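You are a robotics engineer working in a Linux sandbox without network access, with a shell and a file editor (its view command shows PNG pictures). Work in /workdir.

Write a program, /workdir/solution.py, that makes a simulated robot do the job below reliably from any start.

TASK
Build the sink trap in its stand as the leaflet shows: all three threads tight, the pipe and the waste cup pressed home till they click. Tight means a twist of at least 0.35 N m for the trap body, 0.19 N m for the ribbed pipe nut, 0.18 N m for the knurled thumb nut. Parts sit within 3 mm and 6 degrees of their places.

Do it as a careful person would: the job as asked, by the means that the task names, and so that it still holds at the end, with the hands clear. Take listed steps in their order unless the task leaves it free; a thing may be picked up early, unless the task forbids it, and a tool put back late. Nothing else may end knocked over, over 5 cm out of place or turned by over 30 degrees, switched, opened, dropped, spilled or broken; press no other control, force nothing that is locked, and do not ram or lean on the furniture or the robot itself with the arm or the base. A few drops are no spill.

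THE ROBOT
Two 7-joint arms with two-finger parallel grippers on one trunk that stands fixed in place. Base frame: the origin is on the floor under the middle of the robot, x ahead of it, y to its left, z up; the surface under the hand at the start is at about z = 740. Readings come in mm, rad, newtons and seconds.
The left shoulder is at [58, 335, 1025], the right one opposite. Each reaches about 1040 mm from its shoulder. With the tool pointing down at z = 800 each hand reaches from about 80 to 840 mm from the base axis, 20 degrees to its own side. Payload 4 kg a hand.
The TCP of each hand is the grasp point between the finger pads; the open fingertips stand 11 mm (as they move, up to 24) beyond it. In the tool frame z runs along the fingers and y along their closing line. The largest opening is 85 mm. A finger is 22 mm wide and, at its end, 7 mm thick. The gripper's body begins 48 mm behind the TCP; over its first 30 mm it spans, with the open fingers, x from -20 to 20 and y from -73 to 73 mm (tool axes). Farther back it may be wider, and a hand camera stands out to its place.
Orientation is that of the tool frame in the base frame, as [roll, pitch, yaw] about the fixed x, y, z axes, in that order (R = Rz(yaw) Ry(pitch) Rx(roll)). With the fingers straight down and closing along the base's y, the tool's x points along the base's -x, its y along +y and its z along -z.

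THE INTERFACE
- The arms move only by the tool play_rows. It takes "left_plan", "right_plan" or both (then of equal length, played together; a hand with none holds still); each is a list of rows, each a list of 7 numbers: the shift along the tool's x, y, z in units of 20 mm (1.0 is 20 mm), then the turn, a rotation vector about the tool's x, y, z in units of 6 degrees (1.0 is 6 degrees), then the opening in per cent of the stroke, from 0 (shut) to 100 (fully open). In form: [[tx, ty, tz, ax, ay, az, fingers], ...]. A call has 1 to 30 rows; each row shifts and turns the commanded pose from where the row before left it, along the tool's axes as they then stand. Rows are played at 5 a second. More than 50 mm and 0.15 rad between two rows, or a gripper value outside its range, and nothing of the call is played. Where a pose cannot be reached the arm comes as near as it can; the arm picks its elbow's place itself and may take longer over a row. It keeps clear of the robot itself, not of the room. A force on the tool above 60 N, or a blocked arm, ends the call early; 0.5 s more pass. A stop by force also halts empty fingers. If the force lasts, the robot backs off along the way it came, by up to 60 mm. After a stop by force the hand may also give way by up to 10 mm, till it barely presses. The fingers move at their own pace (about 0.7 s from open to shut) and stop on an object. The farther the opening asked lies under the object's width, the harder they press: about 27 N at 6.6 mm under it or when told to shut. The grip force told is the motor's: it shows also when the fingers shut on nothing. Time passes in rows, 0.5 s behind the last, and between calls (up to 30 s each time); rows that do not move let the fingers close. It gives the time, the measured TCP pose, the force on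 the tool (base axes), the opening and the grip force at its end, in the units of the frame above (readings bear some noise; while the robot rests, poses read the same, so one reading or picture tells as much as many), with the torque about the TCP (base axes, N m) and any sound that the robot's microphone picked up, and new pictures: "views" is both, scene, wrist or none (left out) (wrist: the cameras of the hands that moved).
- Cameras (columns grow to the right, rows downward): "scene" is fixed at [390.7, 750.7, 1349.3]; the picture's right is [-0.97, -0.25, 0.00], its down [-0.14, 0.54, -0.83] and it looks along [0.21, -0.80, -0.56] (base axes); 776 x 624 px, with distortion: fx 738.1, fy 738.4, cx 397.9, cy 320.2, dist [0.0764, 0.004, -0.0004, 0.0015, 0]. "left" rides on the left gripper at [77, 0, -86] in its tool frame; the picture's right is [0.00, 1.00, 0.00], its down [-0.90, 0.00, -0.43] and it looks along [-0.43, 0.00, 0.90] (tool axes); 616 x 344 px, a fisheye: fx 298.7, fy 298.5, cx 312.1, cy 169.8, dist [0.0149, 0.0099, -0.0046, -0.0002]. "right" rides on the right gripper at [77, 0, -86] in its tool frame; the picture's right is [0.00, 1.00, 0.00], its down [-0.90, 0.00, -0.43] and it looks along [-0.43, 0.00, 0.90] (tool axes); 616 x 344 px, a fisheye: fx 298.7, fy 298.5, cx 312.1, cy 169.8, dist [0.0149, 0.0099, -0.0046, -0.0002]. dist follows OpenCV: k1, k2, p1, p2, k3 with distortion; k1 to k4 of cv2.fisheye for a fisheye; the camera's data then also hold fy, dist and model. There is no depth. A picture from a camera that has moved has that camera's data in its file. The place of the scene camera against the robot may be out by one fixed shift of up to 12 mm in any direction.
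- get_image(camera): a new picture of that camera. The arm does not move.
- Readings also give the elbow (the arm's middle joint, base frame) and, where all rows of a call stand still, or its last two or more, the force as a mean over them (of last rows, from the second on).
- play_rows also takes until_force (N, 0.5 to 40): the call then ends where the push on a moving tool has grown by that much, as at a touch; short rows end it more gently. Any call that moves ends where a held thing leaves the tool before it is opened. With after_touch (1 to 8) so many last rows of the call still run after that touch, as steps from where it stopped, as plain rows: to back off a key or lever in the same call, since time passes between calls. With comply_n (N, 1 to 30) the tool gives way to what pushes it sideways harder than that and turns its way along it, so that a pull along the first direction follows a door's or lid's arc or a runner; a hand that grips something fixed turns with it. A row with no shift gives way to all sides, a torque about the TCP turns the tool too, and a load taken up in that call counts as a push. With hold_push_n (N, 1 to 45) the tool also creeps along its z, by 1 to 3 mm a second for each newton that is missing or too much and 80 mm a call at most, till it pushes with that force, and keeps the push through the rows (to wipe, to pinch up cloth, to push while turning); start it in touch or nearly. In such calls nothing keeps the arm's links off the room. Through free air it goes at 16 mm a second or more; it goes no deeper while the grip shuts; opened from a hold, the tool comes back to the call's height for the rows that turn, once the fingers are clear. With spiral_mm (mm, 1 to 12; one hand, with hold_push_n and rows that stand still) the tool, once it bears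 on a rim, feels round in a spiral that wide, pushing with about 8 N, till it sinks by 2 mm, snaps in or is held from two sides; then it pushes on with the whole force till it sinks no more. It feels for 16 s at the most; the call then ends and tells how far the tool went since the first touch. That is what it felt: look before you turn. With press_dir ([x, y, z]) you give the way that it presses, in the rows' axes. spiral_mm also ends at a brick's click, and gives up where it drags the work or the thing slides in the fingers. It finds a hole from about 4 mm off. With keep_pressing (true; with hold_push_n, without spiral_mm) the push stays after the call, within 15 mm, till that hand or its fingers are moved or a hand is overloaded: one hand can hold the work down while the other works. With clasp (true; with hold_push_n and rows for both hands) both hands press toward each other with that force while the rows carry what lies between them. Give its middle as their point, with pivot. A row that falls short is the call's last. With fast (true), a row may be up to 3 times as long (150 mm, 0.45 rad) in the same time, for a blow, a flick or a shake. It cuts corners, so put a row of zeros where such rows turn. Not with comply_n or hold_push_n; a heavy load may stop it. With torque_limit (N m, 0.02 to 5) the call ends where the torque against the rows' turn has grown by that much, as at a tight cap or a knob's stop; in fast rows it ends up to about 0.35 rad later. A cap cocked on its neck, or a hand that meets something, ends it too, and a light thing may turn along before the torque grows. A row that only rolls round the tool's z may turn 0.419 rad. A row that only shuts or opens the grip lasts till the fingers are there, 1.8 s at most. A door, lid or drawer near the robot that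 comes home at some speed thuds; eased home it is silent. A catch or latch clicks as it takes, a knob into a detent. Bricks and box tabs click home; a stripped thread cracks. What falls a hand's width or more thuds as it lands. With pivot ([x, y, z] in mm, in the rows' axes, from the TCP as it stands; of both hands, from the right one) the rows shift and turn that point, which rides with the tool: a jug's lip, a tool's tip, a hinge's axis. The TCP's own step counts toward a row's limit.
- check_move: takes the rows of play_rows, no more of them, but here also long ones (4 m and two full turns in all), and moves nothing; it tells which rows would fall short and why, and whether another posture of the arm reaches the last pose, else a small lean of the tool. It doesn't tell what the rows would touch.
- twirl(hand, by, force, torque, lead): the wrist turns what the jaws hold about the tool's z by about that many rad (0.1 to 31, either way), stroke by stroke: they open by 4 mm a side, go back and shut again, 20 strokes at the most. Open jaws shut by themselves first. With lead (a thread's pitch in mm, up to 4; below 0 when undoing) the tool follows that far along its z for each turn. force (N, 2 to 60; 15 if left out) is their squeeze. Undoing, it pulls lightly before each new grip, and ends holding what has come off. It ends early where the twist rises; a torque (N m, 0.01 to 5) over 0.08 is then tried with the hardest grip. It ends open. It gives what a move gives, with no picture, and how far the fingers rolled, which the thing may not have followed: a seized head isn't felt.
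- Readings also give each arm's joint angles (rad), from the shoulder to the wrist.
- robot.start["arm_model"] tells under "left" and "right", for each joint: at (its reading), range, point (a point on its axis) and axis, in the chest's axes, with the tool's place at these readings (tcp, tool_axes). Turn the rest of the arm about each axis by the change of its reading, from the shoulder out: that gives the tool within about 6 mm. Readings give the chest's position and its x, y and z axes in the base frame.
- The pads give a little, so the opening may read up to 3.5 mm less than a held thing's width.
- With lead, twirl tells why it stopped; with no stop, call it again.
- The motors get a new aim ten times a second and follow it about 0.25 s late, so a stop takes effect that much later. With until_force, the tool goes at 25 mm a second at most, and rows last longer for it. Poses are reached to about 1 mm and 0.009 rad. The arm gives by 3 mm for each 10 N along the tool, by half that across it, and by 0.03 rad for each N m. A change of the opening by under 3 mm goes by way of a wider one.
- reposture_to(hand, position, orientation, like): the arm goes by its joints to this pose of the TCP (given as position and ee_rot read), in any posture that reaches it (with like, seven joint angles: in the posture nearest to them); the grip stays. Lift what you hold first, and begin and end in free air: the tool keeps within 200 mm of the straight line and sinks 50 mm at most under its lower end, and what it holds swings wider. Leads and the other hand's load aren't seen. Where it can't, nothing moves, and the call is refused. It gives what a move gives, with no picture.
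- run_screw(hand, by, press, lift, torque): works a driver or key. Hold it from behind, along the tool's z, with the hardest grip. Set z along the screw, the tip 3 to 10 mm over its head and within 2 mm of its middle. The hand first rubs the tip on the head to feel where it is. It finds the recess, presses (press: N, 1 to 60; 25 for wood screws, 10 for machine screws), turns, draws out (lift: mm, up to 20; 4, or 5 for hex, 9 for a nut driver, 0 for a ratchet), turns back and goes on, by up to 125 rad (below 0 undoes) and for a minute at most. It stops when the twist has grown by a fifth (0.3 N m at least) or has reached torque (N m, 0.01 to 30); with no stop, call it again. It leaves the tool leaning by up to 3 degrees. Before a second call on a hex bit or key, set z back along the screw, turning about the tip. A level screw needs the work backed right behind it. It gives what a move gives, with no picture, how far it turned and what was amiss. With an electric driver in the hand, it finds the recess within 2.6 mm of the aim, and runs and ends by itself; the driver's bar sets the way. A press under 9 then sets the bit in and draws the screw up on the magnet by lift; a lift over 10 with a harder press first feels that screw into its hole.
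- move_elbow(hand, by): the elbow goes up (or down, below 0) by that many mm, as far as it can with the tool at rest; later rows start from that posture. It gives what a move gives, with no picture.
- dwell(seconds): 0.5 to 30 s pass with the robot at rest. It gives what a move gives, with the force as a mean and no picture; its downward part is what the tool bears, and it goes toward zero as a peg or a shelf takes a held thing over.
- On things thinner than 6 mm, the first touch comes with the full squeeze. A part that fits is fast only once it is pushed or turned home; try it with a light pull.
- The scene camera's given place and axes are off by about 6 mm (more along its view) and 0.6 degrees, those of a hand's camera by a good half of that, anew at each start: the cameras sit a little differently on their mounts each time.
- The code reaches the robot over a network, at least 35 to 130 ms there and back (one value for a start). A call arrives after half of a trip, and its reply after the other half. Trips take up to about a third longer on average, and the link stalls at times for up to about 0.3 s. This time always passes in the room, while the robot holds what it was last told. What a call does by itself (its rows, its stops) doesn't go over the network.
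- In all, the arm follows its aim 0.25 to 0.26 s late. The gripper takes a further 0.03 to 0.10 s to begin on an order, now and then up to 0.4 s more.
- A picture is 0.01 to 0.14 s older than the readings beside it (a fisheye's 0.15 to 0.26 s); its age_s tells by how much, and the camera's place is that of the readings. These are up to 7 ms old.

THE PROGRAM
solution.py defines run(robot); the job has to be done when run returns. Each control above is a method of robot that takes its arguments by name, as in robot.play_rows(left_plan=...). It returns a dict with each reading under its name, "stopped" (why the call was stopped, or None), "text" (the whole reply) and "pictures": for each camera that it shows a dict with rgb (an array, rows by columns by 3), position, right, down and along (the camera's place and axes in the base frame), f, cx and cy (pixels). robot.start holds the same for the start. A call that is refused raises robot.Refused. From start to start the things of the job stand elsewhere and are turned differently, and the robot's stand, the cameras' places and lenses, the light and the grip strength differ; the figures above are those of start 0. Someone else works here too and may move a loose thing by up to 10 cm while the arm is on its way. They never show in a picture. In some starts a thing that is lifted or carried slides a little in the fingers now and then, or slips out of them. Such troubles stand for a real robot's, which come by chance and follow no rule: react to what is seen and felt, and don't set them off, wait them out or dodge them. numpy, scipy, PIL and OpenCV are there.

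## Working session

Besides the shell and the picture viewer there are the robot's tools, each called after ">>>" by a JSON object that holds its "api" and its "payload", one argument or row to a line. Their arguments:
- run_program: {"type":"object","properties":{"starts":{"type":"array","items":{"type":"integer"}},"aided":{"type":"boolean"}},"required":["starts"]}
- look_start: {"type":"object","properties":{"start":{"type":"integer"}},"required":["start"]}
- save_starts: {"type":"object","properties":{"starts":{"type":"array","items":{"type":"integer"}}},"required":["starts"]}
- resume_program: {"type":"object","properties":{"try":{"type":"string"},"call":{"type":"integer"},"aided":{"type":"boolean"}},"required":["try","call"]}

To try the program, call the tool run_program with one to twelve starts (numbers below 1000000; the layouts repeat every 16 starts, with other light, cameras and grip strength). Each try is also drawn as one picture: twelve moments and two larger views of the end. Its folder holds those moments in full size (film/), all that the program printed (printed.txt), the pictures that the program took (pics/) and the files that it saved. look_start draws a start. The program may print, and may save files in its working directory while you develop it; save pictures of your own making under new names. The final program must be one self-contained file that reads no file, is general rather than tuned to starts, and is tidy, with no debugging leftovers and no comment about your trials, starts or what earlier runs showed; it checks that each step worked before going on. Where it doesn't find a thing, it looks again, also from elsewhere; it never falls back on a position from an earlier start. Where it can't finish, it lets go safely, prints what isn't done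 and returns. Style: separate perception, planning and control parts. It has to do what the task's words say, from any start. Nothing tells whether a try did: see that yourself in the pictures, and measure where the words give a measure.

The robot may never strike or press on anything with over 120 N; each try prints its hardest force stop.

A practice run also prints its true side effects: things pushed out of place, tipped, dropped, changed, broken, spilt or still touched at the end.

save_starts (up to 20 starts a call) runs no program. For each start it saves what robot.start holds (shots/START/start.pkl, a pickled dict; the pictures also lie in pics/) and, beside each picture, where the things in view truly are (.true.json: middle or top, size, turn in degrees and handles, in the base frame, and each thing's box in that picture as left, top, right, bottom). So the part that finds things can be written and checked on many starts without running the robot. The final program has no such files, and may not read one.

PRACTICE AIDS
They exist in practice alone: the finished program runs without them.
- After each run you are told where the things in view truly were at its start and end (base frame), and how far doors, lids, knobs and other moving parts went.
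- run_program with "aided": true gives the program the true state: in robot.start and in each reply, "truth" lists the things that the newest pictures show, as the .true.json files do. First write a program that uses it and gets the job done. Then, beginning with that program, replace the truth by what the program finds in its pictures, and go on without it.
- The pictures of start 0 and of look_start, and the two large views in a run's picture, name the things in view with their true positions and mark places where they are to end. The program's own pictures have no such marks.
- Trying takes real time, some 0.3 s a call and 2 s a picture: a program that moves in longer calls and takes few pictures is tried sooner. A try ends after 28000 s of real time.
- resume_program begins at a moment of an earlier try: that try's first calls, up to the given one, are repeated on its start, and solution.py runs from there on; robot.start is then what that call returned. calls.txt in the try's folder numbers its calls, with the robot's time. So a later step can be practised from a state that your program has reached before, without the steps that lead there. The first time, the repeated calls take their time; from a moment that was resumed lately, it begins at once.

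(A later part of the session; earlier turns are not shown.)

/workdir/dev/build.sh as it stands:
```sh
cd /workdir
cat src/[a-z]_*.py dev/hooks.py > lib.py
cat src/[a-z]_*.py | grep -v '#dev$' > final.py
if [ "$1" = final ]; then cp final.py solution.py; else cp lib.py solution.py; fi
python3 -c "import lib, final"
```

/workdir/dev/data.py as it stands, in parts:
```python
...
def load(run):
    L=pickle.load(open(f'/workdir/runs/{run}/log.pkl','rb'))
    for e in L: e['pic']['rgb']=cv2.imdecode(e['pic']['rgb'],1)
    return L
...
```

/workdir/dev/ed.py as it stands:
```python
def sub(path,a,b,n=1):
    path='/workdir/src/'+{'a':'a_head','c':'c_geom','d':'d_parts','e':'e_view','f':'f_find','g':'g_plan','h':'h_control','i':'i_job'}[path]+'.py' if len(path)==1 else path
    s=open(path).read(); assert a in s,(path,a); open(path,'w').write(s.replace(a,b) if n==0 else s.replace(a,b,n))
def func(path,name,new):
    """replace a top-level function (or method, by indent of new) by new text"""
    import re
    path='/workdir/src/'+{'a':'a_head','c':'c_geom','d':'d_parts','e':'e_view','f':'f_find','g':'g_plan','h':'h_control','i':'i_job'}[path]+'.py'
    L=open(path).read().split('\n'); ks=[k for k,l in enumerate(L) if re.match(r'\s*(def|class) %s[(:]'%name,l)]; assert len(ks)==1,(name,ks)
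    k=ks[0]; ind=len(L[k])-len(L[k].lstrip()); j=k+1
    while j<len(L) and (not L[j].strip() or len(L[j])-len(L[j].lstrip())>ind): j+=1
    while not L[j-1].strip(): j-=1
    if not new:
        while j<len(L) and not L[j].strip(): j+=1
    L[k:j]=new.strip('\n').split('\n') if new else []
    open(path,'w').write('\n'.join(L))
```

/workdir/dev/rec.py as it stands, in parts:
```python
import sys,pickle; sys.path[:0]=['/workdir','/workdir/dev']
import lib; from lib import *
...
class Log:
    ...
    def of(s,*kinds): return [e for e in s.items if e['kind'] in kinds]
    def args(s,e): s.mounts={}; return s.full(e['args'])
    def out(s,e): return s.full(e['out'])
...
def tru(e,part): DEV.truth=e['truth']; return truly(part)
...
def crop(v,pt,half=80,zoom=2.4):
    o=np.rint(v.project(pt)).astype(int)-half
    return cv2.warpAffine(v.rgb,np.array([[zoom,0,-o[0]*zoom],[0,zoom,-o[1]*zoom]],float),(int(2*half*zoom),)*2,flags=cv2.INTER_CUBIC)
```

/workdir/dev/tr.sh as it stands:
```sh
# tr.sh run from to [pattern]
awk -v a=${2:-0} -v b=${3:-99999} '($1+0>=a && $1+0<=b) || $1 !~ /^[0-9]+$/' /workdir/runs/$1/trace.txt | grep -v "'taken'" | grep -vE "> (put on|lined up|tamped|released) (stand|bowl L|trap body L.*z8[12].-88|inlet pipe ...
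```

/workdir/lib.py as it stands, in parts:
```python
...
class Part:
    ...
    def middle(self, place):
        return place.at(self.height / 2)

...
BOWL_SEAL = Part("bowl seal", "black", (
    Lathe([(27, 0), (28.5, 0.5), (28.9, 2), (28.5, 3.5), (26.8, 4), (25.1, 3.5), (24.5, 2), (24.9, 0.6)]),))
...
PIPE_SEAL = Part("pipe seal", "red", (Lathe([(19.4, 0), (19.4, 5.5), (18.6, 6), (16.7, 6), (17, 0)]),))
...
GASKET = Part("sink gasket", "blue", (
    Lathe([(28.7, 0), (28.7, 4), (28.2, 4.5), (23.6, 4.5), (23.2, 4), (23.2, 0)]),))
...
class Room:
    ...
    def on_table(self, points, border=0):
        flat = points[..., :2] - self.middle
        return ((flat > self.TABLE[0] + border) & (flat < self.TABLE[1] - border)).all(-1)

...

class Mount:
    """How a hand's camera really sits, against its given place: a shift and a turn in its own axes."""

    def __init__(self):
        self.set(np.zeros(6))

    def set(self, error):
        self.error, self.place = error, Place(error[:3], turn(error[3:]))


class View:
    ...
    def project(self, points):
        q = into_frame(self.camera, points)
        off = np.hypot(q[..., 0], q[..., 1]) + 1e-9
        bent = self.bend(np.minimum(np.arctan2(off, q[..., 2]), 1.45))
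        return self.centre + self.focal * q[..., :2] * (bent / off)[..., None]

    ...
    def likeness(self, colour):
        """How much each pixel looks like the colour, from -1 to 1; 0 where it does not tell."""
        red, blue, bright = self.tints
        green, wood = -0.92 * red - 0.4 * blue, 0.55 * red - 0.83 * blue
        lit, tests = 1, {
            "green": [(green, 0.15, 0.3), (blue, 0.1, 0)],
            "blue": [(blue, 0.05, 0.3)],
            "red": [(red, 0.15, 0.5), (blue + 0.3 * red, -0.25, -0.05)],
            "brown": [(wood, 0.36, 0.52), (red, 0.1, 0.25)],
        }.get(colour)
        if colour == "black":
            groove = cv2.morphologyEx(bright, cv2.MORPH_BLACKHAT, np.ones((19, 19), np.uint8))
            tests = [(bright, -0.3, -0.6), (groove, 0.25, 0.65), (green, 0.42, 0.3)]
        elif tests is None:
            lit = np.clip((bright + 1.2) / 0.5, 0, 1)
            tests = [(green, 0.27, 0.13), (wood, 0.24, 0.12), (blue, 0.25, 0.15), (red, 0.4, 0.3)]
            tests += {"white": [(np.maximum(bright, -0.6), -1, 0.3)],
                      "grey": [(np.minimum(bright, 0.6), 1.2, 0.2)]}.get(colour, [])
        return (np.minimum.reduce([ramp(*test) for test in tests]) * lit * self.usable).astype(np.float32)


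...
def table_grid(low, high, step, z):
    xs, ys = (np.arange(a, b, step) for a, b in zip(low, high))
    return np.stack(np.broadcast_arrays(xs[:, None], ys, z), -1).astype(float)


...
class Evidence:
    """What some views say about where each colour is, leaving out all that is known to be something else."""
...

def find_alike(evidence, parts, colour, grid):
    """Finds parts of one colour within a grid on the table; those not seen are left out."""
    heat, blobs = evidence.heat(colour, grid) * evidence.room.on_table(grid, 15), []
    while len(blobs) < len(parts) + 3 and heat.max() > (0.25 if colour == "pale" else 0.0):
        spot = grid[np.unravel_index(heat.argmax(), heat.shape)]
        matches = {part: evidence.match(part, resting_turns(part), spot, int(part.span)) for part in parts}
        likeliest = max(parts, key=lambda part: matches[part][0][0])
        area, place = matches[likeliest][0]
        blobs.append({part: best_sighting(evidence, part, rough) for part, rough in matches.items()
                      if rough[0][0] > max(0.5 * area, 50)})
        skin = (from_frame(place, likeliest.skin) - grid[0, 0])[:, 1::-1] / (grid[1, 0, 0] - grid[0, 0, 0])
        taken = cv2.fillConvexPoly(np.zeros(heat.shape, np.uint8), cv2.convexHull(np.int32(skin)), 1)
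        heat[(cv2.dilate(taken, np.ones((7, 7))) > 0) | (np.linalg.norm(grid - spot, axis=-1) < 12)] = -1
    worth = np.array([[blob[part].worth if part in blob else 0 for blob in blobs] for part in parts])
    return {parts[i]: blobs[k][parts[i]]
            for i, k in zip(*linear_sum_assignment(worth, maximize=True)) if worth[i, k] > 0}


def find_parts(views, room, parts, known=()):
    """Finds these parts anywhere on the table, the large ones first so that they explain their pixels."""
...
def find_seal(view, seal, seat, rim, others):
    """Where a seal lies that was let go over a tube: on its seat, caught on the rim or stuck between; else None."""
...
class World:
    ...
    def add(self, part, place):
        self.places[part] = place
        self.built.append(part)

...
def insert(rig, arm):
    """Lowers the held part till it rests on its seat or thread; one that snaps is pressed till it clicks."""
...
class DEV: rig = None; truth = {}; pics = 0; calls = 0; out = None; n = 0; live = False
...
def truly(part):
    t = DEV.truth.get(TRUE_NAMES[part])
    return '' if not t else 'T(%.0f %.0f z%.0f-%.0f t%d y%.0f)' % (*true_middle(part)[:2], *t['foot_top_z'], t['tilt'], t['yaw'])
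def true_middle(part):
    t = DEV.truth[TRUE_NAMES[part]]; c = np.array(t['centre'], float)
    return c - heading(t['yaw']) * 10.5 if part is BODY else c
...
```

```bash
cd /workdir; cp -r src w/src_053; cat > w/e1.py <<'E'
import sys; sys.path.insert(0,'/workdir/dev')
from ed import *
sub('e','''tests = [(bright, -0.3, -0.6), (groove, 0.25, 0.65), (green, 0.42, 0.3)]''','''tests = [(bright, -0.3, -0.6), (groove, 0.25, 0.65), (green, *GREEN)]''')
sub('e','''class Mount:''','''GREEN = (0.42, 0.3)
class Mount:''')
sub('f','''    heat, blobs = evidence.heat(colour, grid) * evidence.room.on_table(grid, 15), []
    while len(blobs) < len(parts) + 3 and heat.max() > (0.25 if colour == "pale" else 0.0):
''','''    heat, blobs, step = evidence.heat(colour, grid), [], grid[1, 0, 0] - grid[0, 0, 0]
    if parts[0].is_seal:
        heat = ring_heat(heat, (parts[0].radius - 2) / step)
    heat *= evidence.room.on_table(grid, 15)
    while len(blobs) < len(parts) + 3 and heat.max() > (0.25 if colour == "pale" else 0.0):
''')
sub('f''','''[:, 1::-1] / (grid[1, 0, 0] - grid[0, 0, 0])''','''[:, 1::-1] / step''')
sub('f','''def find_alike(''','''def ring_heat(heat, radius):
    """How much more heat there is on a ring of so many cells round each spot than just outside that ring."""
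    off = np.hypot(*np.indices((31, 31)) - 15) - radius
    ring, outside = (np.maximum(1 - np.abs(off - more), 0) for more in (0, 3))
    return cv2.filter2D(heat, -1, ring / ring.sum() - outside / outside.sum()) - 0.1


def find_alike(''')
E
python3 w/e1.py; sh dev/build.sh; cat > w/t4.py <<'E'
import sys; sys.path.insert(0,'/workdir/dev')
from rec import *
import pickle
cases=pickle.load(open('w/sealcases.pkl','rb'))
half=int(sys.argv[1]); runs=sorted({c[0] for c in cases})[half::2]
for run in runs:
    L=Log(run); seen=set()
    for e in L.of('find_parts'):
        views,room,parts,*known=L.args(e); known=known[0] if known else []
        if not any(p.is_seal for p in parts) or e['call'] in seen: continue
        seen.add(e['call']); DEV.truth=e['truth']
        known=[tuple(k) for k in known]+[tuple(k) for k in L.out(e) if not k[0].is_seal]
        grid=table_grid(room.middle + room.TABLE[0], room.middle + room.TABLE[1], 4.0, 0)
        line=''
        for seal,g in [(BOWL_SEAL,(0.42,0.3)),(BOWL_SEAL,(0.56,0.4)),(BOWL_SEAL,(0.7,0.5)),(PIPE_SEAL,0),(GASKET,0)]:
            if seal not in parts: continue
            if g: lib.GREEN=g
            ev=Evidence(views,room,known); c=true_middle(seal)
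            h=ring_heat(ev.heat(seal.colour,grid),(seal.radius-2)/4)*room.on_table(grid,15)
            near=np.linalg.norm(grid[...,:2]-c[:2],axis=-1)
            s=find_alike(ev,[seal],seal.colour,grid).get(seal)
            line+=' | %s %.2f/%.2f '%(seal.colour[:3],h[near<10].max(),h[near>60].max())+('None' if not s else '%s d%.0f s%.2f e%.2f'%('ok' if s.sure else 'UNSURE',np.linalg.norm(seal.middle(s.place)-c),s.share,s.edges))
        print(run[:3],run[9:],e['call'],line,flush=True)
E
(OMP_NUM_THREADS=1 timeout 560 python3 w/t4.py 0 > w/t4_0.txt 2>&1 & OMP_NUM_THREADS=1 timeout 560 python3 w/t4.py 1 > w/t4_1.txt 2>&1; wait); cat w/t4_0.txt w/t4_1.txt | cut -c1-220
```

```text
047 81 15  | bla 1.23/0.75 ok d1 s0.33 e0.73 | bla 1.49/0.74 ok d1 s0.66 e0.73 | bla 1.47/0.75 ok d1 s0.68 e0.73 | red 1.49/0.37 ok d2 s0.61 e0.68 | blu 1.79/0.34 ok d3 s0.85 e0.73
047 81 214  | bla 1.07/0.74 UNSURE d1 s0.14 e0.78 | bla 1.39/0.74 ok d1 s0.61 e0.78 | bla 1.39/0.78 ok d1 s0.64 e0.78 | red 1.45/0.38 ok d1 s0.64 e0.70 | blu 1.63/0.28 ok d2 s0.80 e0.75
047 81 623  | red 1.44/0.38 ok d2 s0.52 e0.66
047 84 15  | bla 1.49/0.76 ok d1 s0.47 e0.58 | bla 1.66/0.78 ok d1 s0.77 e0.58 | bla 1.65/0.78 ok d1 s0.78 e0.58 | red 1.33/0.36 ok d2 s0.44 e0.64 | blu 1.57/0.32 ok d3 s0.65 e0.63
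047 84 94  | bla 1.34/0.72 ok d1 s0.50 e0.75 | bla 1.56/0.73 ok d1 s0.81 e0.75 | bla 1.54/0.77 ok d1 s0.86 e0.75 | red 1.48/0.43 ok d1 s0.70 e0.79 | blu 1.71/0.28 ok d2 s0.83 e0.79
047 90 15  | bla 1.28/0.77 ok d1 s0.35 e0.85 | bla 1.53/0.75 ok d1 s0.74 e0.85 | bla 1.52/0.88 ok d1 s0.77 e0.85 | red 1.45/0.40 ok d2 s0.67 e0.79 | blu 1.77/0.34 ok d4 s0.84 e0.81
047 92 15  | bla 1.34/0.81 ok d2 s0.48 e0.76 | bla 1.48/0.83 ok d2 s0.77 e0.76 | bla 1.48/0.94 ok d2 s0.79 e0.76 | red 1.42/0.36 ok d2 s0.69 e0.78 | blu 1.58/0.36 ok d3 s0.84 e0.80
047 92 96  | bla 1.33/0.75 ok d2 s0.44 e0.70 | bla 1.49/0.77 ok d2 s0.73 e0.70 | bla 1.48/0.88 ok d2 s0.75 e0.70 | red 1.44/0.35 ok d1 s0.62 e0.74 | blu 1.66/0.28 ok d2 s0.81 e0.78
048 100 15  | bla 1.42/0.73 ok d2 s0.39 e0.73 | bla 1.65/0.75 ok d2 s0.75 e0.73 | bla 1.64/0.77 ok d2 s0.77 e0.73 | red 1.52/0.37 ok d1 s0.61 e0.73 | blu 1.65/0.32 ok d3 s0.82 e0.78
048 103 15  | bla 1.43/0.81 ok d1 s0.51 e0.79 | bla 1.55/0.82 ok d1 s0.80 e0.79 | bla 1.55/0.90 ok d1 s0.81 e0.79 | red 1.43/0.37 ok d2 s0.62 e0.74 | blu 1.60/0.34 ok d4 s0.81 e0.79
048 105 15  | bla 1.34/0.72 ok d2 s0.43 e0.76 | bla 1.55/0.72 ok d2 s0.81 e0.76 | bla 1.56/0.79 ok d2 s0.82 e0.76 | red 1.47/0.34 ok d2 s0.62 e0.69 | blu 1.62/0.32 ok d3 s0.84 e0.74
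048 107 15  | bla 1.51/0.76 ok d1 s0.52 e0.74 | bla 1.64/0.77 ok d1 s0.80 e0.74 | bla 1.63/0.85 ok d1 s0.81 e0.74 | red 1.48/0.38 ok d2 s0.70 e0.71 | blu 1.76/0.33 ok d3 s0.85 e0.76
048 110 15  | bla 1.24/0.74 ok d1 s0.23 e0.79 | bla 1.56/0.72 ok d1 s0.72 e0.79 | bla 1.58/0.84 ok d1 s0.76 e0.79 | red 1.47/0.38 ok d2 s0.62 e0.69 | blu 1.69/0.33 ok d3 s0.81 e0.76
048 97 15  | bla 1.35/0.77 ok d2 s0.36 e0.78 | bla 1.55/0.77 ok d2 s0.79 e0.78 | bla 1.54/0.84 ok d2 s0.83 e0.78 | red 1.44/0.38 ok d2 s0.68 e0.73 | blu 1.75/0.33 ok d3 s0.84 e0.79
053 80 15  | bla 1.42/0.74 ok d2 s0.41 e0.79 | bla 1.60/0.75 ok d2 s0.84 e0.79 | bla 1.59/0.85 ok d2 s0.85 e0.79 | red 1.47/0.39 ok d2 s0.64 e0.72 | blu 1.63/0.36 ok d3 s0.85 e0.76
053 82 15  | bla 1.37/0.75 ok d1 s0.44 e0.80 | bla 1.60/0.80 ok d1 s0.79 e0.80 | bla 1.59/0.94 ok d1 s0.82 e0.80 | red 1.48/0.39 ok d2 s0.67 e0.75 | blu 1.73/0.34 ok d4 s0.85 e0.77
053 82 111  | bla 0.92/0.61 ok d2 s0.25 e0.71 | bla 1.37/0.63 ok d2 s0.65 e0.71 | bla 1.42/0.63 ok d2 s0.68 e0.71 | red 1.30/0.06 ok d1 s0.42 e0.63 | blu 1.43/0.04 ok d1 s0.66 e0.69
053 82 373  | blu 1.55/0.35 ok d1 s0.68 e0.64
053 84 15  | bla 1.47/0.76 ok d1 s0.47 e0.63 | bla 1.69/0.77 ok d1 s0.76 e0.62 | bla 1.69/0.76 ok d1 s0.78 e0.62 | red 1.43/0.37 ok d1 s0.55 e0.65 | blu 1.57/0.32 ok d2 s0.78 e0.67
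053 84 593  | blu 1.77/0.34 ok d1 s0.74 e0.71
053 87 15  | bla 1.43/0.82 ok d1 s0.49 e0.77 | bla 1.59/0.82 ok d1 s0.85 e0.77 | bla 1.58/0.86 ok d1 s0.88 e0.77 | red 1.48/0.36 ok d1 s0.75 e0.77 | blu 1.65/0.31 ok d3 s0.86 e0.79
053 87 347  | bla 1.13/0.58 ok d2 s0.24 e0.86 | bla 1.45/0.68 ok d2 s0.76 e0.86 | bla 1.45/0.79 ok d2 s0.79 e0.86
053 87 366  | bla 0.56/0.55 None | bla 1.28/0.61 ok d2 s0.49 e0.87 | bla 1.34/0.68 ok d2 s0.67 e0.87
053 87 805  | bla 0.47/0.74 None | bla 1.12/0.74 ok d2 s0.45 e0.84 | bla 1.20/0.74 ok d2 s0.64 e0.84 | red 1.38/0.35 ok d1 s0.57 e0.72 | blu 1.58/0.18 ok d2 s0.77 e0.74
053 90 15  | bla 1.30/0.77 ok d1 s0.36 e0.85 | bla 1.49/0.81 ok d1 s0.73 e0.85 | bla 1.50/0.89 ok d1 s0.77 e0.85 | red 1.46/0.39 ok d2 s0.66 e0.79 | blu 1.77/0.33 ok d4 s0.83 e0.81
053 90 509  | red 0.87/0.39 None
053 90 539  | red 0.90/0.16 None
053 93 15  | bla 1.36/0.74 ok d1 s0.39 e0.82 | bla 1.57/0.82 ok d1 s0.76 e0.82 | bla 1.56/0.94 ok d1 s0.78 e0.82 | red 1.47/0.39 ok d2 s0.69 e0.75 | blu 1.76/0.33 ok d4 s0.84 e0.79
053 93 74  | blu 1.63/0.33 ok d3 s0.69 e0.70
053 93 595  | bla 0.99/0.66 UNSURE d1 s0.15 e0.73 | bla 1.37/0.68 ok d1 s0.63 e0.73 | bla 1.41/0.68 ok d1 s0.69 e0.73 | red 1.37/0.19 ok d3 s0.33 e0.69 | blu 1.51/0.12 ok d3 s0.55 e0.71
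047 83 15  | bla 1.37/0.74 ok d1 s0.42 e0.74 | bla 1.58/0.92 ok d1 s0.80 e0.74 | bla 1.58/1.08 ok d1 s0.82 e0.74 | red 1.43/0.37 ok d2 s0.67 e0.74 | blu 1.60/0.32 ok d3 s0.86 e0.77
047 85 15  | bla 1.42/0.79 ok d1 s0.45 e0.80 | bla 1.53/0.80 ok d1 s0.80 e0.80 | bla 1.52/0.93 ok d1 s0.82 e0.80 | red 1.45/0.36 ok d1 s0.65 e0.73 | blu 1.63/0.31 ok d3 s0.81 e0.79
047 85 253  | bla 1.20/0.77 ok d1 s0.32 e0.75 | bla 1.44/0.77 ok d1 s0.74 e0.75 | bla 1.42/0.77 ok d1 s0.80 e0.75 | red 1.48/0.42 ok d1 s0.62 e0.75 | blu 1.68/0.30 ok d1 s0.78 e0.77
047 85 311  | bla 1.17/0.79 ok d2 s0.30 e0.74 | bla 1.40/0.79 ok d2 s0.75 e0.74 | bla 1.41/0.79 ok d2 s0.81 e0.74 | red 1.45/0.41 ok d1 s0.55 e0.74 | blu 1.67/0.33 ok d1 s0.75 e0.76
047 91 15  | bla 1.45/0.75 ok d2 s0.51 e0.80 | bla 1.57/0.78 ok d2 s0.80 e0.80 | bla 1.56/0.90 ok d2 s0.82 e0.80 | red 1.49/0.38 ok d2 s0.67 e0.81 | blu 1.72/0.35 ok d3 s0.84 e0.81
047 95 15  | bla 1.45/0.72 ok d2 s0.53 e0.81 | bla 1.57/0.81 ok d2 s0.84 e0.81 | bla 1.56/0.91 ok d2 s0.86 e0.81 | red 1.50/0.35 ok d2 s0.67 e0.76 | blu 1.60/0.33 ok d3 s0.86 e0.77
047 95 114  | bla 1.27/0.69 ok d2 s0.45 e0.73 | bla 1.49/0.70 ok d2 s0.78 e0.72 | bla 1.48/0.80 ok d2 s0.83 e0.72 | red 1.34/0.32 ok d2 s0.60 e0.74 | blu 1.66/0.27 ok d2 s0.78 e0.74
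047 95 160  | bla 1.24/0.70 ok d2 s0.40 e0.74 | bla 1.45/0.77 ok d2 s0.77 e0.74 | bla 1.45/0.86 ok d2 s0.82 e0.74 | red 1.29/0.41 ok d2 s0.57 e0.69 | blu 1.59/0.37 ok d2 s0.70 e0.71
048 101 15  | bla 1.44/0.76 ok d2 s0.50 e0.80 | bla 1.56/0.78 ok d2 s0.85 e0.80 | bla 1.56/0.96 ok d2 s0.86 e0.80 | red 1.41/0.40 ok d2 s0.65 e0.75 | blu 1.57/0.34 ok d3 s0.81 e0.79
048 104 15  | bla 1.33/0.70 ok d1 s0.39 e0.78 | bla 1.53/0.81 ok d1 s0.74 e0.78 | bla 1.53/0.87 ok d1 s0.77 e0.78 | red 1.59/0.38 ok d2 s0.69 e0.73 | blu 1.79/0.33 ok d3 s0.83 e0.78
048 106 15  | bla 1.24/0.75 ok d1 s0.29 e0.75 | bla 1.52/0.81 ok d1 s0.76 e0.75 | bla 1.52/0.87 ok d1 s0.79 e0.75 | red 1.54/0.38 ok d2 s0.67 e0.69 | blu 1.80/0.34 ok d3 s0.86 e0.75
048 109 15  | bla 1.35/0.74 ok d1 s0.42 e0.82 | bla 1.56/0.80 ok d1 s0.77 e0.82 | bla 1.56/0.95 ok d1 s0.78 e0.82 | red 1.44/0.38 ok d2 s0.60 e0.76 | blu 1.72/0.32 ok d3 s0.82 e0.79
048 96 15  | bla 1.47/0.74 ok d2 s0.54 e0.79 | bla 1.57/0.88 ok d2 s0.83 e0.79 | bla 1.56/0.94 ok d2 s0.85 e0.79 | red 1.39/0.46 ok d3 s0.67 e0.71 | blu 1.57/0.34 ok d4 s0.84 e0.76
048 98 15  | bla 1.26/0.74 ok d3 s0.31 e0.75 | bla 1.57/0.74 ok d3 s0.76 e0.75 | bla 1.57/0.82 ok d3 s0.80 e0.75 | red 1.51/0.36 ok d2 s0.68 e0.70 | blu 1.73/0.34 ok d4 s0.85 e0.75
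053 81 15  | bla 1.22/0.73 ok d1 s0.35 e0.71 | bla 1.48/0.73 ok d1 s0.65 e0.71 | bla 1.46/0.75 ok d1 s0.68 e0.71 | red 1.50/0.34 ok d2 s0.61 e0.67 | blu 1.80/0.31 ok d2 s0.86 e0.73
053 81 613  | red 1.11/0.45 ok d2 s0.26 e0.56
053 83 15  | bla 1.39/0.77 ok d2 s0.41 e0.76 | bla 1.59/0.89 ok d2 s0.82 e0.76 | bla 1.58/1.05 ok d2 s0.84 e0.76 | red 1.46/0.39 ok d2 s0.63 e0.77 | blu 1.58/0.34 ok d3 s0.86 e0.80
053 83 562  | red 1.35/0.35 ok d2 s0.46 e0.70
053 86 15  | bla 1.47/0.73 ok d2 s0.48 e0.79 | bla 1.61/0.76 ok d2 s0.82 e0.79 | bla 1.60/0.85 ok d2 s0.85 e0.79 | red 1.46/0.38 ok d3 s0.69 e0.76 | blu 1.58/0.39 ok d4 s0.84 e0.79
053 86 353  | bla 1.23/0.66 ok d2 s0.36 e0.78 | bla 1.40/0.74 ok d2 s0.76 e0.78 | bla 1.40/0.83 ok d2 s0.78 e0.78
053 86 373  | bla 0.82/0.59 None | bla 1.35/0.65 ok d2 s0.54 e0.81 | bla 1.41/0.72 ok d2 s0.68 e0.81
053 88 15  | bla 1.26/0.72 ok d2 s0.28 e0.72 | bla 1.53/0.76 ok d2 s0.73 e0.72 | bla 1.53/0.89 ok d2 s0.76 e0.72 | red 1.52/0.39 ok d2 s0.67 e0.68 | blu 1.77/0.33 ok d4 s0.85 e0.74
053 88 37  | bla 1.22/0.51 ok d2 s0.27 e0.72 | bla 1.51/0.71 ok d2 s0.73 e0.72 | bla 1.52/0.82 ok d2 s0.76 e0.72
053 88 700  | bla 0.43/0.55 None | bla 1.38/0.63 ok d3 s0.63 e0.85 | bla 1.46/0.70 ok d3 s0.83 e0.85
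053 88 720  | bla 0.14/0.45 None | bla 1.13/0.74 ok d3 s0.34 e0.88 | bla 1.30/0.75 ok d3 s0.65 e0.88
053 92 15  | bla 1.36/0.79 ok d1 s0.50 e0.75 | bla 1.50/0.85 ok d1 s0.78 e0.75 | bla 1.49/1.02 ok d1 s0.80 e0.75 | red 1.43/0.38 ok d1 s0.68 e0.77 | blu 1.59/0.35 ok d3 s0.83 e0.78
053 92 105  | bla 1.17/0.69 ok d2 s0.37 e0.65 | bla 1.44/0.71 ok d2 s0.70 e0.65 | bla 1.42/0.71 ok d2 s0.75 e0.65 | red 1.41/0.33 ok d2 s0.52 e0.71 | blu 1.55/0.29 ok d2 s0.74 e0.73
053 92 175  | bla 1.17/0.70 ok d2 s0.39 e0.65 | bla 1.41/0.73 ok d2 s0.71 e0.65 | bla 1.40/0.73 ok d2 s0.76 e0.65 | red 1.40/0.35 ok d2 s0.55 e0.73 | blu 1.57/0.31 ok d3 s0.74 e0.72
053 92 212  | bla 1.22/0.68 ok d2 s0.41 e0.66 | bla 1.44/0.71 ok d2 s0.73 e0.66 | bla 1.42/0.72 ok d2 s0.77 e0.66 | red 1.40/0.34 ok d2 s0.52 e0.72 | blu 1.58/0.30 ok d3 s0.73 e0.73
053 92 321  | bla 1.15/0.67 ok d1 s0.30 e0.67 | bla 1.40/0.69 ok d1 s0.68 e0.67 | bla 1.41/0.73 ok d1 s0.74 e0.67 | red 1.40/0.34 ok d2 s0.50 e0.74 | blu 1.58/0.30 ok d3 s0.74 e0.73
053 95 15  | bla 1.48/0.74 ok d2 s0.54 e0.81 | bla 1.59/0.82 ok d2 s0.84 e0.81 | bla 1.58/0.90 ok d2 s0.85 e0.81 | red 1.52/0.37 ok d2 s0.68 e0.77 | blu 1.61/0.33 ok d3 s0.86 e0.79
053 95 607  | bla 1.08/0.54 None | bla 1.27/0.62 None | bla 1.23/0.81 None
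```

```bash
cd /workdir; cat > w/e2.py <<'E'
import sys; sys.path.insert(0,'/workdir/dev')
from ed import *
sub('e','(green, *GREEN)','(green, 0.58, 0.42)')
sub('e','GREEN = (0.42, 0.3)\n','')
sub('f','''if rough[0][0] > max(0.5 * area, 50)})''','''if part.is_seal or rough[0][0] > max(0.5 * area, 50)})''')
E
python3 w/e2.py; sh dev/build.sh; cat > w/t5.py <<'E'
import sys; sys.path.insert(0,'/workdir/dev')
from rec import *
ims=[]
for s,call,seal in ((95,607,BOWL_SEAL),(90,509,PIPE_SEAL),(90,539,PIPE_SEAL)):
    L=Log('053_start%d'%s)
    e=[e for e in L.of('find_parts') if e['call']==call][0]
    views,room,parts,known=L.args(e)
    DEV.truth=e['truth']; c=true_middle(seal)
    os.environ['TRACE']='1'
    print(truly(seal), L.out(e), find_parts(views,room,parts,known))
    row=[]
    for v in views:
        p=v.project(c)
        if (p>0).all() and (p<v.size).all():
            row.append(crop(v,c,40,2.5))
    pad=lambda r:np.hstack((r+[np.zeros((200,200,3),np.uint8)]*7)[:7])
    ims+= [pad(row)]
cv2.imwrite('w/t2.png',np.vstack(ims)[...,::-1])
E
python3 w/t5.py
```

```text
  found bowl seal L([597.3 100.7 745.7] t0.2 y-0) a3262 s0.76 e0.76
T(597 101 z747-751 t180 y34) [[Part(name='bowl seal', colour='black', pieces=(<lib.Lathe object at 0x7f8b84589090>,)), L([597.4 100.6 746.3] t0.3 y0)]] {Part(name='bowl seal', colour='black', pieces=(<lib.Lathe object at 0x7f8b84589090>,)): L([597.3 100.7 745.7] t0.2 y-0)}
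  found pipe seal None
T(835 -19 z734-777 t135 y138) [] {}
  found pipe seal None
T(835 -19 z734-777 t135 y138) [] {}
```

View /workdir/w/t2.png

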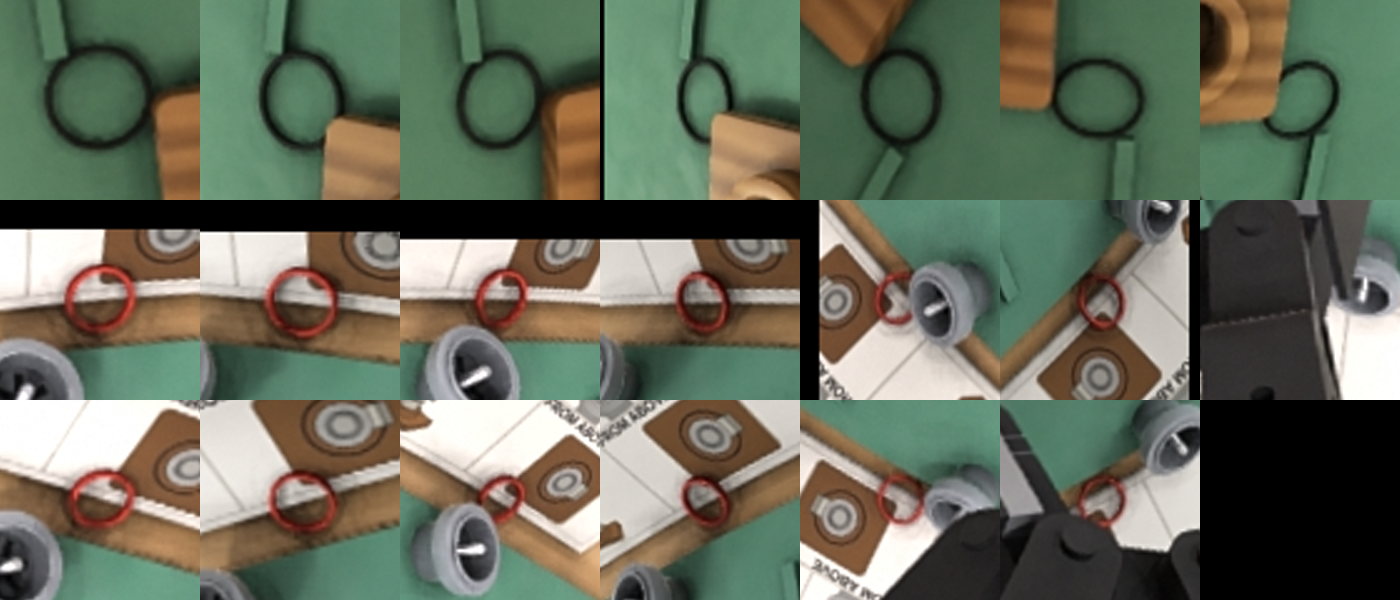

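```bash
cd /workdir; cat > w/t6.py <<'E'
import sys; sys.path.insert(0,'/workdir/dev')
from rec import *
import glob
n=bad=0
for g in sorted(glob.glob('/workdir/runs/04[789]*')):
    run=g.split('/')[-1]
    if not os.path.exists(g+'/log.pkl'): continue
    L=Log(run)
    for e in L.of('find_seal'):
        a=L.args(e)
        if a[1] is not BOWL_SEAL: continue
        o=L.out(e); r=find_seal(*a[:4],[tuple(k) for k in a[4]]); n+=1
        if (o is None)!=(r is None) or o and (np.linalg.norm(o.p-r.p)>0.7 or abs(o.tilt-r.tilt)>1.5): bad+=1; print(run,e['call'],o,r,tru(e,BOWL_SEAL))
print(n,bad)
E
python3 w/t6.py; W=230 sh dev/tr.sh 053_start92 0 9999 | awk -F'#' '{split($2,a," "); if (a[1]+0>=325 && a[1]+0<=385) print}' | head -50
```

```text
13 0
 674 #326 PRINT LOST bowl
 674 #326 == drop thumb nut
 674 #326 grasp thumb nut ('right', P([511.6 -213.8 788.2] y-165 l[1. -1.]), 0, 44.5)
 678 #330 again thumb nut L([512. -213.3 747.7] t1.4 y0) a1338 s0.75 e0.70
 678 #330 > close thumb nut L([512. -213.9 747.] t0.0 y0) err [0. -0.9 0.5] T(512 -213 z747-778 t0 y175)
 686 #335 gripped thumb nut 28.0 42.9 [0.3 -0.2 0.3] [-1.2 0.3 1.3]
 687 #336 > lifted thumb nut L([510.2 -214.5 780.3] t0.2 y0) err [-0.8 -0.5 -0.2] T(511 -214 z780-812 t1 y175)
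 695 #338 elbow right [140.3 -199.4 108.9] -> [4.1 -10.2 -1.5] room 452
 695 #338 DROP thumb nut P([499.7 -195.2 880.6] y-162 l[49. -10.])
 696 #339 ! ['heard: thud']
 704 #341 == regain thumb nut
 712 #347 elbow right [-34.8 162.4 57.4] -> [-1.8 77.3 8.8] room 225
 716 #351 ! ['right hand out of reach, approached as far as the arm can: row 1']
 716 #351 elbow right [-190. 224.2 275.] -> [-188.3 225.7 272.2] room 77
 717 #352 ! ['right hand out of reach, approached as far as the arm can: row 1 (row 1: joint 6, 7 at its end (1 is at the shoulder); short by 9.0 mm and 0.105 rad)']
 718 #353 ! ['right hand out of reach, approached as far as the arm can: row 1']
 718 #353 elbow right [-191.3 225.6 274.1] -> [-191.3 225.7 274.1] room 77
 719 #354 ! ['right hand out of reach, approached as far as the arm can: row 1 (row 1: joint 6, 7 at its end (1 is at the shoulder); short by 8.0 mm and 0.105 rad)']
 720 #355 ! ['right hand out of reach, approached as far as the arm can: row 1']
 720 #355 elbow right [-194.2 226.5 275.4] -> [-194.2 226.5 275.4] room 77
 720 #356 ! ['right hand out of reach, approached as far as the arm can: row 1 (row 1: joint 6, 7 at its end (1 is at the shoulder); short by 8.0 mm and 0.105 rad)']
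 721 #357 ! ['right hand out of reach, approached as far as the arm can: row 1']
 721 #357 elbow right [-195.7 227.2 273.6] -> [-195.1 227.2 273.3] room 77
 722 #358 ! ['right hand out of reach, approached as far as the arm can: row 1 (row 1: joint 6, 7 at its end (1 is at the shoulder); short by 7.0 mm and 0.105 rad)']
 723 #359 ! ['right hand out of reach, approached as far as the arm can: row 1']
 723 #359 elbow right [-196.8 227.4 273.9] -> [-196.8 227.5 273.9] room 77
 724 #360 ! ['right hand out of reach, approached as far as the arm can: row 1 (row 1: joint 6, 7 at its end (1 is at the shoulder); short by 7.0 mm and 0.087 rad)']
 725 #361 ! ['right hand out of reach, approached as far as the arm can: row 1']
 725 #361 elbow right [-201.9 226.9 280.2] -> [-201.9 226.9 280.2] room 77
 726 #362 ! ['right hand out of reach, approached as far as the arm can: row 1 (row 1: joint 6, 7 at its end (1 is at the shoulder); short by 6.0 mm and 0.087 rad)']
 726 #363 ! ['right hand out of reach, approached as far as the arm can: row 1']
 726 #363 elbow right [-200.6 224.5 274.5] -> [-200.5 224.6 274.4] room 80
 727 #364 ! ['right hand out of reach, approached as far as the arm can: row 1 (row 1: joint 6, 7 at its end (1 is at the shoulder); short by 4.0 mm and 0.07 rad)']
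 728 #365 ! ['right hand out of reach, approached as far as the arm can: row 1']
 728 #365 elbow right [-202.7 224.8 275.2] -> [-202.1 224.7 275.] room 80
 729 #366 ! ['right hand out of reach, approached as far as the arm can: row 1 (row 1: joint 6, 7 at its end (1 is at the shoulder); short by 4.0 mm and 0.052 rad)']
 731 #368 ! ['right hand out of reach, approached as far as the arm can: row 1']
 731 #368 elbow right [-202.6 226.8 277.7] -> [-202.6 226.8 277.7] room 78
 731 #368 travel fell short [('left', P([517.1 307.9 1039.3] y83 l[7. -2.]), P([450. 330. 1050.] y45 l[0 0])), ('right', P([565.9 -319.3 1030.8] y-125 l[15. 0.]), P([450. -330. 1050.] y-45 l[0 0]))]
 732 #369 ! ['right hand out of reach, approached as far as the arm can: row 1']
 732 #369 elbow right [-202.6 226.8 277.7] -> [-202.6 226.8 277.7] room 78
 733 #370 ! ['right hand out of reach, approached as far as the arm can: row 2 (row 2: joint 6, 7 at its end (1 is at the shoulder); short by 4.0 mm and 0.07 rad)']
 734 #371 ! ['right hand out of reach, approached as far as the arm can: row 1']
 734 #371 elbow right [-208.4 229.6 278.1] -> [-206.3 229.7 277.7] room 76
 734 #372 ! ['right hand out of reach, approached as far as the arm can: row 1 (row 1: joint 6, 7 at its end (1 is at the shoulder); short by 5.0 mm and 0.07 rad)']
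 735 #373 ! ['right hand out of reach, approached as far as the arm can: row 1']
 735 #373 elbow right [-207.4 229.9 278.1] -> [-208.3 232.5 276.4] room 73
 736 #374 ! ['right hand out of reach, approached as far as the arm can: row 1 (row 1: joint 6, 7 at its end (1 is at the shoulder); short by 6.0 mm and 0.087 rad)']
 737 #375 ! ['right hand out of reach, approached as far as the arm can: row 1']
 737 #375 elbow right [-208.9 230.5 278.] -> [-209. 230.5 278.] room 76
```

```bash
cd /workdir; head -c 600 runs/053_start92/calls.txt; echo; sed -n 336,356p runs/053_start92/calls.txt | cut -c1-260; ls runs/053_start92; cat dev/restore.py
```

```text
1 7.3 s reposture_to
2 14.8 s reposture_to
3 17.8 s play_rows
4 18.0 s get_image
5 18.2 s get_image
6 20.4 s play_rows
7 20.5 s get_image
8 20.6 s get_image
9 26.4 s play_rows
10 26.5 s get_image
11 26.6 s get_image
12 29.1 s play_rows
13 29.1 s get_image
14 29.2 s get_image
15 35.3 s play_rows
16 68.5 s play_rows
17 70.5 s play_rows
18 70.6 s get_image
19 70.7 s get_image
20 73.6 s play_rows
21 73.7 s get_image
22 73.8 s get_image
23 76.9 s play_rows
24 77.0 s get_image
25 77.1 s get_image
26 79.0 s play_rows
27 79.1 s get_image
28 79.2 s get_image
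29 82.0 s play_rows
30 82.1 s get_image
31 8
336 687.0 s play_rows
337 690.1 s play_rows
338 695.0 s move_elbow
339 696.4 s play_rows
340 699.0 s dwell
341 704.0 s play_rows
342 707.1 s play_rows
343 707.2 s get_image
344 707.3 s get_image
345 709.0 s play_rows
346 710.1 s play_rows
347 712.2 s move_elbow
348 712.3 s get_image
349 712.4 s get_image
350 715.2 s play_rows
351 716.1 s move_elbow
352 717.0 s play_rows
353 717.9 s move_elbow
354 718.8 s play_rows
355 719.6 s move_elbow
356 720.5 s play_rows
calls.txt
film
film.png
log.pkl
pics
printed.txt
solution.py
trace.txt
"""restore.py RUN CALL script.py: solution.py = lib + world as at that call + script (defines steps())"""
import sys,base64,pickle; sys.path[:0]=['/workdir/dev']
from rec import *
L=Log(sys.argv[1]); N=int(sys.argv[2]); items=[e for e in L.items if e['call']<=N]
w=L.args([e for e in items if e['kind'].startswith('plan_')][-1])[0]
k0=max(i for i,e in enumerate(items) if e['kind'].startswith('plan_')); mounts={}
def walk(x):
    if isinstance(x,tuple) and x[0]=='view': mounts[x[5]]=x[2]
    elif isinstance(x,list): [walk(y) for y in x]
for e in items: walk(e['args'])
for e in items[k0:]:
    if e['kind']=='find_in_hand':
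        v,part,hold=L.args(e); a=getattr(w,v.camera_name); a.part,a.hold,a.asked=part,L.out(e) or hold,0; w.places.pop(part,None)
    if e['kind']=='find_upright' and e['out']:
        part=L.args(e)[1]; w.shift_tower(part,L.out(e))
blob=base64.b64encode(pickle.dumps((plain(w),mounts))).decode()
src=open('/workdir/lib.py').read()+'''
import base64
def full(x):
    if isinstance(x,tuple):
        k=x[0]
        if k=='part': return part_named(x[1])
        if k=='place': return Place(x[1],x[2])
        if k=='pose': return Pose(*x[1:])
        if k=='room': return Room(x[1],*map(full,x[2:]))
    if isinstance(x,list): return [full(y) for y in x]
    return x
def restore(rig):
    x,mounts=pickle.loads(base64.b64decode(%r)); w=rig.world
    w.room=full(x[2]); w.places=dict(map(tuple,full(x[3]))); w.built=full(x[4]); w.site=full(x[5])
    for a,d in zip(w.arms,x[1]): a.asked,a.part,a.hold=d[4],full(d[5]),full(d[6]); a.mount.set(mounts[a.name])
'''%blob+open(sys.argv[3]).read()
open('/workdir/solution.py','w').write(src); print([(a.name,a.part and a.part.name) for a in w.arms],[p.name for p in w.built])
```

```bash
cd /workdir; W=260 sh dev/tr.sh 053_start88 0 9999 | awk -F'#' '{split($2,a," "); if (a[1]+0>=252 && a[1]+0<=275) print}' | head -30; python3 - <<'E'
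import pickle,numpy as np
np.set_printoptions(precision=3,suppress=True,linewidth=200)
import glob
s=pickle.load(open(sorted(glob.glob('/workdir/shots/*/start.pkl'))[0],'rb'))
m=s['arm_model']
for k in m['right']: print(k, m['right'][k])
for j in m['left']['joints'] if 'joints' in m['left'] else []: print(j)
E
```

```text
 458 #255 again pipe nut L([375. -43.6 739.9] t0.3 y-0) a2475 s0.82 e0.75
 458 #255 > close pipe nut L([375.1 -43.6 740.] t0.0 y-0) err [1.1 -0.6 0.7] T(374 -43 z740-759 t0 y-57)
 465 #259 gripped pipe nut 47.9 35.2 [0.5 0. 0.4] [-0.9 0.2 0.7]
 466 #260 > lifted pipe nut L([374.6 -43.5 774.9] t0.2 y-0) err [-0.4 -0.5 0.6] T(375 -43 z775-794 t0 y-57)
 468 #261 DROP pipe nut P([414.1 -9. 921.4] y-138 l[23. 44.])
 470 #262 ! ['heard: thud']
 475 #264 ! ['the right upper arm leant on something, up to 41 N', 'stops so far: 1', 'stopped in row 6 (right hand): the arm was blocked (upper arm on something outside); the commanded pose is now the measured one']
 475 #264 PRINT drop pipe nut: a move was stopped: stopped in row 6 (right hand): the arm was blocked (upper arm on something outside); the commanded pose is now the measured one.
 477 #265 ! ['the right upper arm leant on something, up to 14 N', 'stops so far: 1']
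 478 #266 ! ['the right upper arm leant on something, up to 13 N', 'stops so far: 1']
 483 #267 ! ['the right upper arm leant on something, up to 18 N', 'stops so far: 1']
 483 #267 elbow right [-109.6 221.4 98.9] -> [-17.6 68.8 7.7] room 198
 484 #268 ! ['stops so far: 1']
 487 #269 ! ['stops so far: 1']
 487 #270 ! ['stops so far: 1']
 488 #271 ! ['stops so far: 1']
 488 #271 == drop pipe nut
 491 #272 ! ['stops so far: 1']
 494 #275 ! ['stops so far: 1']
at [-0.7299, 0.6072, -1.44374, 1.52542, 0.60231, 1.53502, 2.43107]
range [[-3.05433, 3.05433], [-2.19911, 2.19911], [-3.05433, 3.05433], [0.03491, 2.53073], [-3.05433, 3.05433], [-2.04204, 2.04204], [-3.05433, 3.05433]]
point [[60.0, -330.0, -128.4], [56.4, -334.0, 0.0], [141.6, -418.8, 172.8], [227.7, -494.8, 349.2], [382.3, -354.8, 345.5], [462.4, -285.7, 341.8], [462.5, -285.5, 174.3]]
axis [[0.0, 0.0, 1.0], [0.6668, 0.7452, 0.0], [-0.4252, 0.3804, -0.8213], [-0.5225, 0.6377, 0.5659], [-0.7576, -0.6518, 0.035], [-0.6522, 0.758, -0.0003], [-0.0008, -0.0003, 1.0]]
slides [False, False, False, False, False, False, False]
tcp [462.6, -285.4, 32.3]
tool_axes [[-1.0, 0.0001, -0.0008], [0.0001, 1.0, 0.0003], [0.0008, 0.0003, -1.0]]
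```

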